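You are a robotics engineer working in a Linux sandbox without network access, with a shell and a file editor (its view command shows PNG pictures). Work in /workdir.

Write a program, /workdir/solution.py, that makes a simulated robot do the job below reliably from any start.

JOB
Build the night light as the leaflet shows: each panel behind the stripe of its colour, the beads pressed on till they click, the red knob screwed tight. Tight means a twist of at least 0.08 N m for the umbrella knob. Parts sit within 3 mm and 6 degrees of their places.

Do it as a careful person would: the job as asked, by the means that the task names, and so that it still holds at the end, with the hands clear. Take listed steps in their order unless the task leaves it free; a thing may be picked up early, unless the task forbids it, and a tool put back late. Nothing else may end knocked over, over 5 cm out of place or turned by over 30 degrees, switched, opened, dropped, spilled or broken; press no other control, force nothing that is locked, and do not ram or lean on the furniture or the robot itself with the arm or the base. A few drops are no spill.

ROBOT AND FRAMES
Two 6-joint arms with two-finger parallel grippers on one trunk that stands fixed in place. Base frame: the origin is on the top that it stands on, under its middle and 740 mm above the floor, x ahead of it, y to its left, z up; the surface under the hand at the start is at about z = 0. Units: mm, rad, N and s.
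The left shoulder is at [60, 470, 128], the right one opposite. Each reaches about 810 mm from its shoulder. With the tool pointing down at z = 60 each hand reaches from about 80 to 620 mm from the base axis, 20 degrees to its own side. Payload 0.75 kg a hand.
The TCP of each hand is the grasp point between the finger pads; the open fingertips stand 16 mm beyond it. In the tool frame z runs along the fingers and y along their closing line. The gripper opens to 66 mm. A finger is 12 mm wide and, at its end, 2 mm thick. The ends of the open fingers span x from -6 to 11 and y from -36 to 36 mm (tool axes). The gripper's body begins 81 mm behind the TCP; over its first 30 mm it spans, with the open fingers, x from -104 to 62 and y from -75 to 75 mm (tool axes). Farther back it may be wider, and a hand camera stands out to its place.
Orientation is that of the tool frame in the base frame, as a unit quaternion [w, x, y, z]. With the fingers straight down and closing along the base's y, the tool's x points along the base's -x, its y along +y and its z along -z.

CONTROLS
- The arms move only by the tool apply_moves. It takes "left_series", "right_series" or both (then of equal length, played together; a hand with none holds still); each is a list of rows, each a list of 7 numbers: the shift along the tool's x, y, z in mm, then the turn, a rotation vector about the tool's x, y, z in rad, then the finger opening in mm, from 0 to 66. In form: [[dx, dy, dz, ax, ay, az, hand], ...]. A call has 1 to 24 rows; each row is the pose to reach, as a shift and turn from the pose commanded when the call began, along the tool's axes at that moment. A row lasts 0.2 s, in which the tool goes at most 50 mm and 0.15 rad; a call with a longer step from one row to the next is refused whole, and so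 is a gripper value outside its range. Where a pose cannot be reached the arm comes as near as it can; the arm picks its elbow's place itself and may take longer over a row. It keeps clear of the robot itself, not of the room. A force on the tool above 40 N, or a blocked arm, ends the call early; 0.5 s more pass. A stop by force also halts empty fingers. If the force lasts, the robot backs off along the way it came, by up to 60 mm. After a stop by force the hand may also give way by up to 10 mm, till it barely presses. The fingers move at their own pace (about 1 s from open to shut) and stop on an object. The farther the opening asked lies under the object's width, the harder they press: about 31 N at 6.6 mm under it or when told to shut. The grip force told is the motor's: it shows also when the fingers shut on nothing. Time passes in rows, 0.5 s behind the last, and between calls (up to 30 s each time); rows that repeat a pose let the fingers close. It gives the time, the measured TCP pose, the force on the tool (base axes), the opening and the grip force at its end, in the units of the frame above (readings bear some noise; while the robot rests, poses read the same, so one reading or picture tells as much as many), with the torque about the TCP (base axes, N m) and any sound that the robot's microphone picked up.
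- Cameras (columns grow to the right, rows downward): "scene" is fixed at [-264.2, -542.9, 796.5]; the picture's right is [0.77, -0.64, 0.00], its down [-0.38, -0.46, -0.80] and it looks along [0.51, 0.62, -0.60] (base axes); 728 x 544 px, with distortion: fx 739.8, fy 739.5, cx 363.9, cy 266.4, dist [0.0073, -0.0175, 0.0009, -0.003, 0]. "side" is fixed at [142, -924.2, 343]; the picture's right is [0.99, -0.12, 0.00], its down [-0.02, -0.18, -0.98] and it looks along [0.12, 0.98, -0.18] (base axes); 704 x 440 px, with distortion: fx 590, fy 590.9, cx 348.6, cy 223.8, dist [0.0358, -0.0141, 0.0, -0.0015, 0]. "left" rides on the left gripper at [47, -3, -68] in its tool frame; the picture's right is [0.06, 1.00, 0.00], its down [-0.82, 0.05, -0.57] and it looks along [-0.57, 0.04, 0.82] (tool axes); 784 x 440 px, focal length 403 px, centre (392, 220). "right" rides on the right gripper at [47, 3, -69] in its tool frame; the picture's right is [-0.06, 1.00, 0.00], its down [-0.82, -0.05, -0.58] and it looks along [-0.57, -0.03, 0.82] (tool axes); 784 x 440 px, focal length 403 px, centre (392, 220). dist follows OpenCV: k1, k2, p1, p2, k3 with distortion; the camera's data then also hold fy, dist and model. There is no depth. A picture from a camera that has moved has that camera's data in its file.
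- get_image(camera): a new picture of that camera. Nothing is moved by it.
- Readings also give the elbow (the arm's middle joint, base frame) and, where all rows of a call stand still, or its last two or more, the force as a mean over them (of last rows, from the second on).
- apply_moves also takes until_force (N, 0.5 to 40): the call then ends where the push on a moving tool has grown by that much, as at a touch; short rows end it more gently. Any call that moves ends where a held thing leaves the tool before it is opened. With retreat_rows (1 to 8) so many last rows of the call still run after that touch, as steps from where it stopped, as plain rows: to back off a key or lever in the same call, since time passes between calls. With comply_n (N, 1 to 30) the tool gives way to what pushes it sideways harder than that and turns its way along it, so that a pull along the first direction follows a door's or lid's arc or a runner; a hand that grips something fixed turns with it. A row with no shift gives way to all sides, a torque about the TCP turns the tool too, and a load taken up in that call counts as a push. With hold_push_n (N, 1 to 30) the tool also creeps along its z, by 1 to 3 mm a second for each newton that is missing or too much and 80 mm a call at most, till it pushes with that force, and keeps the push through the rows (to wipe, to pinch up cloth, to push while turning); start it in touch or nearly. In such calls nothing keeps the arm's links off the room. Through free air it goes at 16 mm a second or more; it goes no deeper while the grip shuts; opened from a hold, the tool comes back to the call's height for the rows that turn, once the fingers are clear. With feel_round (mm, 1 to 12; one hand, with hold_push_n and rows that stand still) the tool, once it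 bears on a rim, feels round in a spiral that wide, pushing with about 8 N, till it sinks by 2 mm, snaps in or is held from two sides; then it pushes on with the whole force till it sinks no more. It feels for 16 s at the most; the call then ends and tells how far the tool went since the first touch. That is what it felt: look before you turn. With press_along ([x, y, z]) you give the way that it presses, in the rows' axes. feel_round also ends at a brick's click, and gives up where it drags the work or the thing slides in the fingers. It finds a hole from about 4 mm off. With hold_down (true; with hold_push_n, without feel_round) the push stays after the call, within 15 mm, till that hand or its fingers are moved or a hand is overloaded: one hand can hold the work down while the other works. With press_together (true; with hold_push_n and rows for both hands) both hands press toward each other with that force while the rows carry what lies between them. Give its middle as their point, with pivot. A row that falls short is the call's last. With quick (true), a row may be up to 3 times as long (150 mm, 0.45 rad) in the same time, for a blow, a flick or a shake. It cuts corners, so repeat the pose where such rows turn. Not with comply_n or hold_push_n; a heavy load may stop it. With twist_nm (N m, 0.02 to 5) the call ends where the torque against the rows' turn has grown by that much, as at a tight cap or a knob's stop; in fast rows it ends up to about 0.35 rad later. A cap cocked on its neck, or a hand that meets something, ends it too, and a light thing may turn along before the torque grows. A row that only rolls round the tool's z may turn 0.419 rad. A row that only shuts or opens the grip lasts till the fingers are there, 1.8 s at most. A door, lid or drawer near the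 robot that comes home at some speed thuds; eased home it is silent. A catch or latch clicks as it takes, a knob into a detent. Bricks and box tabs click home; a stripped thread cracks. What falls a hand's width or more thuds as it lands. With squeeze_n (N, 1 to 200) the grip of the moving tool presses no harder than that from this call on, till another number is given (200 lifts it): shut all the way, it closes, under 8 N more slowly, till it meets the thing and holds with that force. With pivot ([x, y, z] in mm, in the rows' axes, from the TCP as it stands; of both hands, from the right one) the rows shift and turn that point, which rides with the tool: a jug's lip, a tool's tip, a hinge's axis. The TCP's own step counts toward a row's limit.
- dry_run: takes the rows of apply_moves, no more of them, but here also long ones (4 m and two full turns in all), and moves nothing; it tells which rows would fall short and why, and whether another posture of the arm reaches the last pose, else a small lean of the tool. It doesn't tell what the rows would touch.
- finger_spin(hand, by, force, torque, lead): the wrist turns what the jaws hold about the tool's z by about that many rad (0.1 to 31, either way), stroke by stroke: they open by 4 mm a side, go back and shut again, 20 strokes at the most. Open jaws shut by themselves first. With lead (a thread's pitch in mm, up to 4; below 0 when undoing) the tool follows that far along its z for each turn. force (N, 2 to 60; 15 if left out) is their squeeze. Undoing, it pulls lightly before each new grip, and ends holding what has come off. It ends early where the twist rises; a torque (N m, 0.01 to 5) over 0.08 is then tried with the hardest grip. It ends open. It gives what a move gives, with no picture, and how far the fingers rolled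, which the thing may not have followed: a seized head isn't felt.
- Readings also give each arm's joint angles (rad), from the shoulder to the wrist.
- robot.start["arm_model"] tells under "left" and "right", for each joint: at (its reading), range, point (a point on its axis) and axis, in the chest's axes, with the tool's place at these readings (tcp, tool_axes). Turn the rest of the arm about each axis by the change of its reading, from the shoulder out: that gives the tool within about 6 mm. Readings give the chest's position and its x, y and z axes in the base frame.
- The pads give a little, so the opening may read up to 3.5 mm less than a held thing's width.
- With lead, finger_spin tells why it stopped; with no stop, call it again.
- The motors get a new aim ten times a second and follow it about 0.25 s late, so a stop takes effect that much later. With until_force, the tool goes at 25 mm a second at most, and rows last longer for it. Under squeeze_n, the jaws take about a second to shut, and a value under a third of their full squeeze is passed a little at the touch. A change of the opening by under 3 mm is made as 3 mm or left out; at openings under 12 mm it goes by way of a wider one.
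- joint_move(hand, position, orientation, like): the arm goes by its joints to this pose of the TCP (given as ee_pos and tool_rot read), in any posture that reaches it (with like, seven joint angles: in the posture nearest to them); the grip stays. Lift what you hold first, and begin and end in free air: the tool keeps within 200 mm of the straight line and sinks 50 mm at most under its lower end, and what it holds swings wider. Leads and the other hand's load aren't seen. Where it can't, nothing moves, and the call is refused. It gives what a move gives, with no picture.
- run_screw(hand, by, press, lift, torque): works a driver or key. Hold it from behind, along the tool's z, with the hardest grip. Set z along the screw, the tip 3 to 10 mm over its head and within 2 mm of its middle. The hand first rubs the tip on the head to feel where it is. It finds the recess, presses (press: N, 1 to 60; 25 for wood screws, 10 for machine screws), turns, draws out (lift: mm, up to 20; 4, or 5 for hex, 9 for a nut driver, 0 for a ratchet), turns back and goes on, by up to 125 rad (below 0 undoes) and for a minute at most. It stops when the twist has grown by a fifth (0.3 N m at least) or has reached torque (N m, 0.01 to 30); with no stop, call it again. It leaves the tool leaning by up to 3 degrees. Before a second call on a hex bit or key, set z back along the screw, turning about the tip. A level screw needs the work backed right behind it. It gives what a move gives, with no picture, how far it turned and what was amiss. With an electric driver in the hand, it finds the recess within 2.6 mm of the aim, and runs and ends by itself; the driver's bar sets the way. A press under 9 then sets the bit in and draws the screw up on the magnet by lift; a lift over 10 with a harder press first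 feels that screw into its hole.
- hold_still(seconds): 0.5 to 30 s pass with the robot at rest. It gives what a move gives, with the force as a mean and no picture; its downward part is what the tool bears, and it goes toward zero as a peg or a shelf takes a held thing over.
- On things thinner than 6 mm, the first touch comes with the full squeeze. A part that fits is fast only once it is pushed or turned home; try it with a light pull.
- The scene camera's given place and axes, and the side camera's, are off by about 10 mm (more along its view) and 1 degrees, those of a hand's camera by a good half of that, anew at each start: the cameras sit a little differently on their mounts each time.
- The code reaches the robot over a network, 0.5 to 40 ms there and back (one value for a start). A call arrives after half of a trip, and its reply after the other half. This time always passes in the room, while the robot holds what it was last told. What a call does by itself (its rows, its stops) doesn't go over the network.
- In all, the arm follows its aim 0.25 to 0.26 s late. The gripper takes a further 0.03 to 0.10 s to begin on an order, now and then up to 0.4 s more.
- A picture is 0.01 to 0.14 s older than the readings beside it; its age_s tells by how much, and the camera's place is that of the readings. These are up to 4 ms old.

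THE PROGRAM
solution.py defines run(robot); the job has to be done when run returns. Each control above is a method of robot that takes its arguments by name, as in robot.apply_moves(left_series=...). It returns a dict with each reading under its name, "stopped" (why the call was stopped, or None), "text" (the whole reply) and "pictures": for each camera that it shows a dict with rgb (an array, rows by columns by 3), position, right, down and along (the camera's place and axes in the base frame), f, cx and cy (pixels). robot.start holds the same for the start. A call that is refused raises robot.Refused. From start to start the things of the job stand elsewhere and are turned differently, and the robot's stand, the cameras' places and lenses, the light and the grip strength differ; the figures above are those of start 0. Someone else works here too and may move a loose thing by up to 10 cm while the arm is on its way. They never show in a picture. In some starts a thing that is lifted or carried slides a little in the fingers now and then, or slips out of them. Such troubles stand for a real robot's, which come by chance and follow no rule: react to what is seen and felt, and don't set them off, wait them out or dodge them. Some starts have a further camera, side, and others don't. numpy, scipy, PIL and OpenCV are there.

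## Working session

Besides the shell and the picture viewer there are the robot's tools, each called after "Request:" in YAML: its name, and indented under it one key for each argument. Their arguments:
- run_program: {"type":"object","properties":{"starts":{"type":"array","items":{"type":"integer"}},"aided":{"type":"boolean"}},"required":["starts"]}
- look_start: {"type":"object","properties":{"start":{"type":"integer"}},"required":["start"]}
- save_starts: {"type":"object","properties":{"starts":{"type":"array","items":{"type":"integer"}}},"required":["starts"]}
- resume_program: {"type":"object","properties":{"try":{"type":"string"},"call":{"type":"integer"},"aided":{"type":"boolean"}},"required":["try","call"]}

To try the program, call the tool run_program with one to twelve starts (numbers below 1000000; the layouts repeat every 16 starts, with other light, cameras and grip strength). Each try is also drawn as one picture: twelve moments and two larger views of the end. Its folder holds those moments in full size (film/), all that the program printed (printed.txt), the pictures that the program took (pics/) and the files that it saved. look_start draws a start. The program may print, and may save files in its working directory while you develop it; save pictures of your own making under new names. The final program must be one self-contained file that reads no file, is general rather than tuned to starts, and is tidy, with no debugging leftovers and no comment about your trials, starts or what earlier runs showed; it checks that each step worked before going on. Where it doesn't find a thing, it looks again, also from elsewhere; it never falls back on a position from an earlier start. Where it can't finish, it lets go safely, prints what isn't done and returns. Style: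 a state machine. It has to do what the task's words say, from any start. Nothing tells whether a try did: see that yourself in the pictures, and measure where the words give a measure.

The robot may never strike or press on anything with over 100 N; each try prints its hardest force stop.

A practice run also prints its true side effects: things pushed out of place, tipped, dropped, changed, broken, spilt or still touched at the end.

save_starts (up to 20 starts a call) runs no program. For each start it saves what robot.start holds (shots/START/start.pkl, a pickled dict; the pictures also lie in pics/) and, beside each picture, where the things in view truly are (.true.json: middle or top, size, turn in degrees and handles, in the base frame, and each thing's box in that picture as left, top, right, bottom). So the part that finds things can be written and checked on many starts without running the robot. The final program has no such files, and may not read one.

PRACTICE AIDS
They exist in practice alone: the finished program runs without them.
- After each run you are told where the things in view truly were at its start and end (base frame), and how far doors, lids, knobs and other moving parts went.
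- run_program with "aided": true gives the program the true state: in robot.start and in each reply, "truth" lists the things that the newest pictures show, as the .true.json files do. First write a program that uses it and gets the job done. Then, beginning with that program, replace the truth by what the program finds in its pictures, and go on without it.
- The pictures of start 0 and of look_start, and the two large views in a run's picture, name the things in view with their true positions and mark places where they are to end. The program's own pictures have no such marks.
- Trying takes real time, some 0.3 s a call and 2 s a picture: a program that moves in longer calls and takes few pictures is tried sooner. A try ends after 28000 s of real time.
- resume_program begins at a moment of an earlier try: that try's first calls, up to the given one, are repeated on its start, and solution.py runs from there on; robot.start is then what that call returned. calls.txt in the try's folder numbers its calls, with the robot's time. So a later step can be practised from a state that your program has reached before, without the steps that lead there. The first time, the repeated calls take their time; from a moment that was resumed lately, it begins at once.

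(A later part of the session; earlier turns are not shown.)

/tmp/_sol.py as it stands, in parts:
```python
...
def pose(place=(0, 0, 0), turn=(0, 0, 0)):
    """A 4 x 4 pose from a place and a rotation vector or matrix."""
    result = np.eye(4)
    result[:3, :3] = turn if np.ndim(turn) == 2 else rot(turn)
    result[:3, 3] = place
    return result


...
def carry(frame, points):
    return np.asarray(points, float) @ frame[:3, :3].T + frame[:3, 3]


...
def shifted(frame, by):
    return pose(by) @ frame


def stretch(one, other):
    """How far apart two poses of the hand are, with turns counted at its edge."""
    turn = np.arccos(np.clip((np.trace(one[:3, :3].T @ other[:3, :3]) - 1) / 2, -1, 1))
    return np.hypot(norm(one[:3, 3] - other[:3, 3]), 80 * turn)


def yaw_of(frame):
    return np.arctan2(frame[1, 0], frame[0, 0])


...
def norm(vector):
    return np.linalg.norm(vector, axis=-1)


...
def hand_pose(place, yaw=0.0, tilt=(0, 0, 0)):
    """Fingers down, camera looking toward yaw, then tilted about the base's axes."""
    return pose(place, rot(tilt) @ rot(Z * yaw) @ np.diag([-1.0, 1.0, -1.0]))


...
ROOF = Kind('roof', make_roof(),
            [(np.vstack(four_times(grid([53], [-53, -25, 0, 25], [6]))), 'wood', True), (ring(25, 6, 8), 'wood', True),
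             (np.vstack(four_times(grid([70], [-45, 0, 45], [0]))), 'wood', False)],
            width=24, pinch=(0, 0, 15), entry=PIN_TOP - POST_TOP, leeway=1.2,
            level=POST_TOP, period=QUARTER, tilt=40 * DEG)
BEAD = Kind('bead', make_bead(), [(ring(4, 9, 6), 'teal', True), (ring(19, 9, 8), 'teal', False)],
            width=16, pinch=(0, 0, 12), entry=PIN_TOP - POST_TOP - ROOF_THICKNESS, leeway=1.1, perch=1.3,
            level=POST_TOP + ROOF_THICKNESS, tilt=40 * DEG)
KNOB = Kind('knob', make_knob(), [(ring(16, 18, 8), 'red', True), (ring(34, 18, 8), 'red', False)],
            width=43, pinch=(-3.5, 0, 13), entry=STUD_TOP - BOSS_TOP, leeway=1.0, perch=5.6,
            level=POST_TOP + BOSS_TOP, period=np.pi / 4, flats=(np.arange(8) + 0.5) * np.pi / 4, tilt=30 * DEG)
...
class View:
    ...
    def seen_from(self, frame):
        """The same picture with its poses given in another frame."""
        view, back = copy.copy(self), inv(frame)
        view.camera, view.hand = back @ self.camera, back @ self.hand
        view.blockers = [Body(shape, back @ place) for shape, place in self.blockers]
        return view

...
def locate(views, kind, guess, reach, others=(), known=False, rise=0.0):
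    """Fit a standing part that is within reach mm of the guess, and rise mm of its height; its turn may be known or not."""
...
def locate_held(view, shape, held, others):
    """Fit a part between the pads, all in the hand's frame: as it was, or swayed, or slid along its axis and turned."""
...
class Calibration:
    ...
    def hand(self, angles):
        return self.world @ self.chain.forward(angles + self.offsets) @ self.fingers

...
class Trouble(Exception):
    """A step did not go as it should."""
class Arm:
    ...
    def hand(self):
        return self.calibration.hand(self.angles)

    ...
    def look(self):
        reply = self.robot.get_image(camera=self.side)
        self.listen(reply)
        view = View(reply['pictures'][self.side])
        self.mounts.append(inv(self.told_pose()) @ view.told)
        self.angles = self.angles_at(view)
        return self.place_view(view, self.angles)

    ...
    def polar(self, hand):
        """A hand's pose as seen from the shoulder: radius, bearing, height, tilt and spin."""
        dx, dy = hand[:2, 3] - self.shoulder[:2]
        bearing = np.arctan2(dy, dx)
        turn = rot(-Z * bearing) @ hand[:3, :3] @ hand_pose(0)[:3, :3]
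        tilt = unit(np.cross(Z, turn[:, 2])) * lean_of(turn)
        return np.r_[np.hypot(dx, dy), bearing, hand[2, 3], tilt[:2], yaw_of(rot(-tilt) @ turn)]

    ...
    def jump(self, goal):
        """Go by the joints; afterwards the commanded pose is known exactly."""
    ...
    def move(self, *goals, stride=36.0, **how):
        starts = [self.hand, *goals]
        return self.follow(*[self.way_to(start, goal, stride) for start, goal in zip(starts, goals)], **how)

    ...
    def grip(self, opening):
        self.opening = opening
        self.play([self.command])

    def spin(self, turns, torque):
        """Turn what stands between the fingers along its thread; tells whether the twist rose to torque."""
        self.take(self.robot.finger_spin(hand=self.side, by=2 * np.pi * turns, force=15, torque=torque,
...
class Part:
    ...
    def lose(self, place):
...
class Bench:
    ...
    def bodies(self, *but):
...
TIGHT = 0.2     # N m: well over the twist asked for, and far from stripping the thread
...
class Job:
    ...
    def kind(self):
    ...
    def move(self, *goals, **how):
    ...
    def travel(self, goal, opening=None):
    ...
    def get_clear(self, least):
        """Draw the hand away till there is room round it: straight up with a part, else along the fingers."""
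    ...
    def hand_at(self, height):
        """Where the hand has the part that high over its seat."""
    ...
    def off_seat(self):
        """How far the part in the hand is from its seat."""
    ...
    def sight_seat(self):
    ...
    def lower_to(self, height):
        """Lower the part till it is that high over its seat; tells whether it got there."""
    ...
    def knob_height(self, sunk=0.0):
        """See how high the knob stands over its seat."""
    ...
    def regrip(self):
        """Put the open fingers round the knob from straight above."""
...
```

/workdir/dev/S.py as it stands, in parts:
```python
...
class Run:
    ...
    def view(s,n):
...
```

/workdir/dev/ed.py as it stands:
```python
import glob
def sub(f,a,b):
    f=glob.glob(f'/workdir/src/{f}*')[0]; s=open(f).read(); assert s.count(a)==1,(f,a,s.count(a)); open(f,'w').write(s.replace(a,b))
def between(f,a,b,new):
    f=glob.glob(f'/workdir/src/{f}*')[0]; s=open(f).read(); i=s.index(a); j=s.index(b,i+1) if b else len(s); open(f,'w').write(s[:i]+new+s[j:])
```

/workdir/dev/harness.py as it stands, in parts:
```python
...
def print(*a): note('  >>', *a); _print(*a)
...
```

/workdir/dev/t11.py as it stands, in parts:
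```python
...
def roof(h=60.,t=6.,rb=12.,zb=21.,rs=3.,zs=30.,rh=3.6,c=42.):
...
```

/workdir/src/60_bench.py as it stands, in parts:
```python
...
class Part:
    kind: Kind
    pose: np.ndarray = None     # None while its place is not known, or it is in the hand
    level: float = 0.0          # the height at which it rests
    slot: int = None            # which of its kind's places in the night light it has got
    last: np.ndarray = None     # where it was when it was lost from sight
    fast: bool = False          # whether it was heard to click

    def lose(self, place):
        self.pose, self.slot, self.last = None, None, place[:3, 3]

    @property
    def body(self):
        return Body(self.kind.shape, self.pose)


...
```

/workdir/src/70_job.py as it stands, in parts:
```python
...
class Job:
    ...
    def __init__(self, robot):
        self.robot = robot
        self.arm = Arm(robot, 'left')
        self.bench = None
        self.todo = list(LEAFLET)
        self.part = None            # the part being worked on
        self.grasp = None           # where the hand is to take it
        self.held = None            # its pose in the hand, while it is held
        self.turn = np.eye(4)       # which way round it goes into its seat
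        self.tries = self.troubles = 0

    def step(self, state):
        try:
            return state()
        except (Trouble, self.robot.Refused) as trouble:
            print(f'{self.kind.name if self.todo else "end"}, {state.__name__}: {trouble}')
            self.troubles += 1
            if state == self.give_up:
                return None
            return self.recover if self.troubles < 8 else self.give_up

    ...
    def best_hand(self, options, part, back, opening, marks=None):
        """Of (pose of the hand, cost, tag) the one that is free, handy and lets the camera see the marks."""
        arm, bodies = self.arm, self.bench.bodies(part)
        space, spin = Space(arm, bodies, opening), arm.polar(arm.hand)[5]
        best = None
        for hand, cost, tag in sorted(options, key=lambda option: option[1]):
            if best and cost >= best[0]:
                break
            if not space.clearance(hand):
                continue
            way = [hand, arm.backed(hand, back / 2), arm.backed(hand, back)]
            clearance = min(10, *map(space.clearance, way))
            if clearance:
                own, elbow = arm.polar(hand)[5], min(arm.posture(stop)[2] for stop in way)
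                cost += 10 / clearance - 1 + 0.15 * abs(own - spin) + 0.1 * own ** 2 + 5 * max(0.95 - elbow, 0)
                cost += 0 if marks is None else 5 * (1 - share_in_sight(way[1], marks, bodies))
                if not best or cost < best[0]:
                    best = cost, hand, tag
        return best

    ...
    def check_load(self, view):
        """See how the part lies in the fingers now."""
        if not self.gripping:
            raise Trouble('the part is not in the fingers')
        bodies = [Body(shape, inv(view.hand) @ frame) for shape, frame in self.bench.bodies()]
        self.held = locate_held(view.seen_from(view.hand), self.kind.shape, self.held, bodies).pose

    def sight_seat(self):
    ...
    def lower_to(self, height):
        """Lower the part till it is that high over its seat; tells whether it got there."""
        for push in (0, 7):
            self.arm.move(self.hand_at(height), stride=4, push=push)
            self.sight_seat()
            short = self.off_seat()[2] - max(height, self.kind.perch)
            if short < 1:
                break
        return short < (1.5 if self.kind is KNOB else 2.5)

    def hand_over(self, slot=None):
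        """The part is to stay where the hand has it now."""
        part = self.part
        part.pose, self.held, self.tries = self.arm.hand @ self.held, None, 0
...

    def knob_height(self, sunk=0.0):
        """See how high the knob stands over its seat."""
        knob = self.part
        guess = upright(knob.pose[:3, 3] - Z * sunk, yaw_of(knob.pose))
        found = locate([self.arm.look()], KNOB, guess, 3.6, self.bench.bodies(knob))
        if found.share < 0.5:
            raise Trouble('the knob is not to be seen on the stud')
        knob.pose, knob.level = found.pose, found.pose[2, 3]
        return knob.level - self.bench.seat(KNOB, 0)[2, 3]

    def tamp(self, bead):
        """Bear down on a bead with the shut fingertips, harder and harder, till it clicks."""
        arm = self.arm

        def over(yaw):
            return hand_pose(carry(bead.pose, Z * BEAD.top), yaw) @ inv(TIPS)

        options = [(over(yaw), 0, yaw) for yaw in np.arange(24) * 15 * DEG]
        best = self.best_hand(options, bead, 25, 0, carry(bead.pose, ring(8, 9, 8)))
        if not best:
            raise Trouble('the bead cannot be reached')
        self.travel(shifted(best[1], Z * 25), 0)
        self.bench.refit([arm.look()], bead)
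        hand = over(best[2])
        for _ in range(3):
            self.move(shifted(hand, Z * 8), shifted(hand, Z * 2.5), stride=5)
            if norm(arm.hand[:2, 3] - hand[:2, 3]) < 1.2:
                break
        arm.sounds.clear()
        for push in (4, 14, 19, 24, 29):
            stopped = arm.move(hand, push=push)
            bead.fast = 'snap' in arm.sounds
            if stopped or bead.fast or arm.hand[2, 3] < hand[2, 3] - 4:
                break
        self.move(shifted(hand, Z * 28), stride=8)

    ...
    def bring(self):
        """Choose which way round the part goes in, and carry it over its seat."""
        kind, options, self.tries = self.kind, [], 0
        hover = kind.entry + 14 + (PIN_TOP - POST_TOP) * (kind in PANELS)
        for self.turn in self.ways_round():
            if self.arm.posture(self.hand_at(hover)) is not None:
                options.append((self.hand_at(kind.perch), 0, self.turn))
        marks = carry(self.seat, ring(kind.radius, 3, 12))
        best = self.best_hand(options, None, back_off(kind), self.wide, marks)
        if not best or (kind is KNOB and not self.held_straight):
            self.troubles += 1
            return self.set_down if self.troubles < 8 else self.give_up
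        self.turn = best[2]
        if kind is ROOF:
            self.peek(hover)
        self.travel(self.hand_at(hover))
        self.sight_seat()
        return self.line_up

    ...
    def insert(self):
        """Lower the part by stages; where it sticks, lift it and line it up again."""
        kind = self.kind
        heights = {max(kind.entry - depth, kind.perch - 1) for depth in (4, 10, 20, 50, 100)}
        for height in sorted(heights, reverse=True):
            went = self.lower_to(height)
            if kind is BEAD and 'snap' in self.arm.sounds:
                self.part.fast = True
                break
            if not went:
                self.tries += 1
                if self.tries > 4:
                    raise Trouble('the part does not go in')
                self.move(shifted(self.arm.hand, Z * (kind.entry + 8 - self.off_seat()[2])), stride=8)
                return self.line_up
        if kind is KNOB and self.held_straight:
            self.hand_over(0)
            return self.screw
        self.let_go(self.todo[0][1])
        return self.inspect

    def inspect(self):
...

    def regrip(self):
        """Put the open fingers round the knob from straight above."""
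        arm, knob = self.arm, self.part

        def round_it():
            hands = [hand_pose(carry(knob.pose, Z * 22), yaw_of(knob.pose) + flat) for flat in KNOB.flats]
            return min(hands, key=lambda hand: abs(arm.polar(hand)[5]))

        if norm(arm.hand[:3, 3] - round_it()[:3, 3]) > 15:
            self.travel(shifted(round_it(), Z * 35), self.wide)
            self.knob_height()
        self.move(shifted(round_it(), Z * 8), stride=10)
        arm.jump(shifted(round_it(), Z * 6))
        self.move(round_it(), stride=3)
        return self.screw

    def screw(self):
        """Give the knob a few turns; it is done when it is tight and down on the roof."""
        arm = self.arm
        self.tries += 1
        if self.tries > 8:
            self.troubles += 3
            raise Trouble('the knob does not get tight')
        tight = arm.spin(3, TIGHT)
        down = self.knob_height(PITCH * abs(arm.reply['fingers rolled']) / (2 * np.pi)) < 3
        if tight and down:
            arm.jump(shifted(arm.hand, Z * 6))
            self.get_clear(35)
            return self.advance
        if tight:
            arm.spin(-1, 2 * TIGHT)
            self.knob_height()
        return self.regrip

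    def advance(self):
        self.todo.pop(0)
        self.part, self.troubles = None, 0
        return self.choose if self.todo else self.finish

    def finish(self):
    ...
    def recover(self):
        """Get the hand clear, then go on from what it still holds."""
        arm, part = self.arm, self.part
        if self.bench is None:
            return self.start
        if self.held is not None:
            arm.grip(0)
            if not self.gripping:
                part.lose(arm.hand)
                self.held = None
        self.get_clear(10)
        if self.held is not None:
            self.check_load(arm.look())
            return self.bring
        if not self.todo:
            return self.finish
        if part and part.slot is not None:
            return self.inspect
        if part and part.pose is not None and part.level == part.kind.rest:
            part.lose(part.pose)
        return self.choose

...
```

```bash
cd /workdir/dev && python3 - <<'EOF'
from ed import *
sub('70','''        self.turn = np.eye(4)       # which way round it goes into its seat
''','''        self.turn = np.eye(4)       # which way round it goes into its seat
        self.shunned = []           # poses of the hand that led to trouble
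''')
sub('70','''        self.grasp = None           # where the hand is to take it
''','''        self.grasp = None           # where the hand is to take it, or to have it in its seat
''')
sub('70','''                cost += 0 if marks is None''','''                cost += 1.5 * sum(stretch(hand, other) < 50 for other in self.shunned)
                cost += 0 if marks is None''')
sub('70','''        self.held = locate_held(view.seen_from(view.hand), self.kind.shape, self.held, bodies).pose
''','''        before, self.held = self.held, locate_held(view.seen_from(view.hand), self.kind.shape, self.held, bodies).pose
        if stretch(before, self.held) > 8:
            self.grasp = None
            raise Trouble('the part has shifted in the fingers')
''')
sub('70','''            self.arm.move(self.hand_at(height), stride=4, push=push)
            self.sight_seat()
            short = self.off_seat()[2] - max(height, self.kind.perch)
            if short < 1:
                break
        return short < (1.5 if self.kind is KNOB else 2.5)
''','''            self.arm.move(self.hand_at(height), stride=4, push=push)
            self.part.fast = self.kind is BEAD and 'snap' in self.arm.sounds
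            if self.part.fast:
                return True
            self.sight_seat()
            short = self.off_seat()[2] - max(height, self.kind.perch)
            if short < 1:
                break
        return short < (1.5 if self.kind is KNOB else 2.5) and norm(self.off_seat()[:2]) < 5
''')
sub('70','''            went = self.lower_to(height)
            if kind is BEAD and 'snap' in self.arm.sounds:
                self.part.fast = True
                break
            if not went:
''','''            if not (self.part.fast or self.lower_to(height)):
''')
between('70','    def knob_height','    def tamp','''    def knob_height(self):
        """See how high the knob stands over its seat; None if it is not to be seen on the stud."""
        knob, seat = self.part, self.bench.seat(KNOB, 0)
        found = locate([self.arm.look()], KNOB, shifted(seat, Z * KNOB.perch / 2), 3.6, self.bench.bodies(knob), rise=4.8)
        if found.share < 0.5:
            return None
        knob.pose, knob.level = found.pose, found.pose[2, 3]
        return knob.level - seat[2, 3]

''')
sub('70','''        self.turn = best[2]
        if kind is ROOF''','''        _, self.grasp, self.turn = best
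        if kind is ROOF''')
between('70','    def regrip','    def advance','''    def regrip(self):
        """Put the open fingers round the knob from straight above."""
        arm, knob = self.arm, self.part

        def round_it():
            hands = [hand_pose(carry(knob.pose, Z * 22), yaw_of(knob.pose) + flat) for flat in KNOB.flats]
            return min(hands, key=lambda hand: abs(arm.polar(hand)[5]))

        if norm(arm.hand[:3, 3] - round_it()[:3, 3]) > 15:
            self.travel(shifted(round_it(), Z * 35), self.wide)
            if self.knob_height() is None:
                knob.lose(knob.pose)
                raise Trouble('the knob is not on the stud')
        self.move(shifted(round_it(), Z * 8), stride=10)
        arm.jump(shifted(round_it(), Z * 6))
        self.move(round_it(), stride=3)
        return self.screw

    def screw(self):
        """Give the knob a few turns; it is done when it is tight and down on the roof."""
        arm = self.arm
        self.tries += 1
        if self.tries > 16:
            print('The knob does not get tight.')
            return self.give_up
        self.part.fast = True
        tight, height = arm.spin(3, TIGHT), self.knob_height()
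        if height is None:
            raise Trouble('the knob is not to be seen between the fingers')
        if tight and height < 2:
            arm.jump(shifted(arm.hand, Z * 6))
            self.get_clear(35)
            return self.advance
        if tight:
            arm.spin(-1, 2 * TIGHT)
            self.knob_height()
        return self.regrip

''')
sub('70','''        self.part, self.troubles = None, 0
''','''        self.part, self.grasp, self.shunned, self.troubles = None, None, [], 0
''')
sub('70','''            return self.start
        if self.held is not None:
            arm.grip(0)''','''            return self.start
        if self.grasp is not None:
            self.shunned.append(self.grasp)
        if self.held is not None:
            arm.grip(0)''')
sub('70','''        self.get_clear(10)
''','''        self.get_clear(25)
''')
sub('70','''            return self.inspect
        if part and part.pose''','''            return self.regrip if part.kind is KNOB and part.fast else self.inspect
        if part and part.pose''')
sub('70','''            self.troubles += 1
            if state == self.give_up:''','''            self.troubles += 2 if 'force' in str(trouble) else 1
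            if state == self.give_up:''')
sub('60','''    fast: bool = False          # whether it was heard to click
''','''    fast: bool = False          # whether it has clicked on or been screwed on, and must not be lifted
''')
sub('60','''        self.pose, self.slot, self.last = None, None, place[:3, 3]
''','''        self.pose, self.slot, self.fast, self.last = None, None, False, place[:3, 3]
''')
EOF
grep -h "apply_moves" ../runs/023_start46/trace.txt | grep -v "None" | head -3 | cut -c1-300; sed -i 's/job.bench.__dict__.setdefault(.vacant., \[\])/job.__dict__.setdefault("shunned", [])/' harness.py; cat seq.sh
```

```text
  !! 503 apply_moves stopped in row 3 (left hand): the force on the tool passed its limit at 45 N (the readings are from after the stop); the commanded pose is now the measured one stops so far: 1, the hardest at 45 N | stopped in row 3 (left hand): the force on the tool passed its limit at 45 N (th
  !! 515 apply_moves stopped in row 3 (left hand): the force on the tool passed its limit at 47 N (the readings are from after the stop); the commanded pose is now the measured one stops so far: 2, the hardest at 47 N | stopped in row 3 (left hand): the force on the tool passed its limit at 47 N (th
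  !! 527 apply_moves stopped in row 3 (left hand): the force on the tool passed its limit at 48 N (the readings are from after the stop); the commanded pose is now the measured one stops so far: 3, the hardest at 48 N | stopped in row 3 (left hand): the force on the tool passed its limit at 48 N (th
#!/bin/bash
grep -e '^==' -e '>>' /workdir/runs/$1*/trace.txt | awk '/^==/{printf "%s:%s ", $2,$5; if($5=="advance")print $6,$7,$8} />>/{print "\n" substr($0,1,110)}' | tail -${2:-100}
```

```bash
cd /workdir/dev && export OMP_NUM_THREADS=1 OPENBLAS_NUM_THREADS=1; sed -n 1,200p mock.py; (python3 mock.py 0 & python3 mock.py 5; wait) 2>&1 | tail -20 | cut -c1-300; cd .. && python3 dev/build.py dev
```

```text
# kinematic dry run of the state machine: mock.py layout[:seed] ...
from S import *
import S, traceback
start=pickle.load(open('/workdir/shots/0/start.pkl','rb'))
class Rb:
    class Refused(Exception): pass
Rb.start=start
def world(st,seed):
    T=truth(st); by=lambda n:[t for t in T if t['name']==n]
    dy=50*(st%16==2); plate=upright((300,185+dy,18))
    P={POST:[upright((x,315+dy,16)) for x in (222,274,326,378)]}
    for k,x in zip(PANELS,(321,237,279,363)): P[k]=[upright((x,410+dy,3),QUARTER)]
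    rng=np.random.default_rng(seed+100*st)
    for k,n in ((LIGHT,'battery light'),(ROOF,'roof plate'),(BEAD,'cap bead'),(KNOB,'umbrella knob')):
        P[k]=[upright((*t['centre'][:2],0),rng.uniform(0,6.3)) for t in by(n)]
    if seed:
        for k in (LIGHT,ROOF,BEAD,KNOB):
            for i,p in enumerate(P[k]):
                for _ in range(200):
                    a=rng.uniform(0,6.3); q=shifted(p,rng.uniform(30,100)*np.array([np.cos(a),np.sin(a),0])); x,y=q[:2,3]; r=k.radius+12
                    ok=all(norm(o[:2,3]-q[:2,3])>r+kk.radius for kk in (LIGHT,ROOF,BEAD,KNOB) for o in P[kk] if o is not p)
                    ok&=max(abs(x-300),abs(y-185-dy))>73+r and not(196-r<x<404+r and 289-r<y-dy<460+r) and norm(q[:2,3])>55+r and norm(q[:2,3]-[60,470])>105+r and x>40 and y>-150+r and x<520-r
                    if ok: P[k][i]=q; break
    return plate,P
def sim(st,seed,verbose=False):
    plate,P=world(st,seed); job=Job(Rb); arm=job.arm; b=job.bench=Bench(plate,arm.shoulder); log=[]; stats=dict(rows=0,tight=0)
    for p in b.parts:
        if not P[p.kind]: p.pose=upright((120,150+40*len(log),0)); log.append('nobead')
        else: p.pose=P[p.kind].pop()
        p.level=p.kind.rest; p.true=p.pose
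        if p.kind.rack: b.fixtures.append(Body(p.kind.rack,p.pose))
    def play(commands):
        stats['rows']+=len(commands); arm.command=commands[-1]
    def follow(*paths,opening=None,push=0):
        arm.opening=arm.opening if opening is None else opening
        for path in paths:
            for h in path:
                a=arm.calibration.angles(h,arm.angles)
                if a is None: raise Trouble('a move leads out of reach')
                if (a<arm.chain.limits[0]).any() or (a>arm.chain.limits[1]).any(): log.append(f'limit {job.kind.name} {a}')
                stats['rows']+=len(arm.rows_to(arm.hand,h)); arm.angles=a
        arm.gap=arm.opening if job.held is None else job.kind.width-1
        if push>10: arm.sounds.append('snap')
    def jump(goal):
        a=arm.posture(goal)
        if a is None: raise Trouble('a pose is out of reach')
        if np.abs(a-arm.angles).max()>.1 and job.todo and job.kind is not KNOB: log.append(f'jump {np.abs(a-arm.angles).max():.2f}')
        arm.angles=a
    def grip(o): arm.opening=o; arm.gap=o or job.kind.width-1
    def look():
        v=View.__new__(View); v.hand=arm.hand; v.camera=arm.hand; v.blockers=[]; return v
    def spin(t,q): arm.reply={'fingers rolled':6.28*3}; return job.tries>1
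    arm.follow,arm.jump,arm.grip,arm.look,arm.spin=follow,jump,grip,look,spin
    arm.angles=arm.posture(lookouts(arm)[1])
    S.locate=lambda v,k,g,*a,**kw:Fit(g,1,100,None); S.locate_over=lambda v,k,g,o:Fit(g,1,100,None); S.locate_held=lambda v,s,h,o:Fit(h,1,100,None)
    pk=Job.peek
    def peek(h):
        n=stats['rows']; pk(job,h)
        if n==stats['rows']: log.append('no peek')
    job.peek=peek
    b.review=lambda *a:True; b.refit=lambda *a:1; b.follow=lambda v:None
    def discover(views,kind,near=None):
        for p in b.waiting(kind):
            if p.pose is None: p.pose=p.true
    b.discover=discover
    S.print=lambda *a:log.append(' '.join(map(str,a))+(f' @{job.part.true[:2,3].round()}' if job.part else ''))
    route=Space.route
    def route2(s,goal):
        t=time.time(); w=route(s,goal); t=time.time()-t
        if w is None: log.append(f'noway from {(arm.polar(arm.hand)*[1,1/DEG,1,1/DEG,1/DEG,1/DEG]).round()} m{s.margin(arm.hand)} to {(arm.polar(goal)*[1,1/DEG,1,1/DEG,1/DEG,1/DEG]).round()} m{s.margin(goal)} {arm.posture(goal)}')
        if w:
            m=[s.margin(h) for h in w]
            if verbose: print('   route',job.todo and job.kind.name,len(w),f'{t:.2f}s','maxz',round(max(h[2,3] for h in w)),''.join('0136AG'[(0,1,3,6,10,16).index(x)] for x in m))
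            if min(m)<3: log.append(f'tight {job.todo and job.kind.name} {"".join("0136AG"[(0,1,3,6,10,16).index(x)] for x in m)}')
        return w
    Space.route=route2; state=job.choose; t=time.time()
    try:
        while state:
            if verbose: print(state.__name__,job.todo and job.kind.name,arm.polar(arm.hand)*[1,1/DEG,1,1/DEG,1/DEG,1/DEG])
            if state.__name__=='set_down': log.append('set_down '+job.kind.name)
            state=job.step(state)
    except Exception: traceback.print_exc()
    Space.route=route
    print(st,seed,'rows',stats['rows'],f'{time.time()-t:.0f}s',[l for l in log if 'built' not in l],flush=True)
for a in sys.argv[1:]:
    if a!='v': sim(int(a.split(':')[0]),int((a+':0').split(':')[1]),'v' in sys.argv)
5 0 rows 954 34s ['no peek', 'The knob does not get tight. @[225. -12.]', 'Not done: knob @[225. -12.]']
0 0 rows 980 40s ['no peek', 'set_down knob', 'The knob does not get tight. @[258. -86.]', 'Not done: knob @[258. -86.]']
2005 lines
```

```bash
cd /workdir/dev && sed -i 's/S.locate=lambda v,k,g,\*a,\*\*kw:Fit(g,1,100,None)/S.locate=lambda v,k,g,*a,**kw:Fit(shifted(g,-Z*2.8*("rise" in kw)),1,100,None)/' mock.py
```

```text
(no output)
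```

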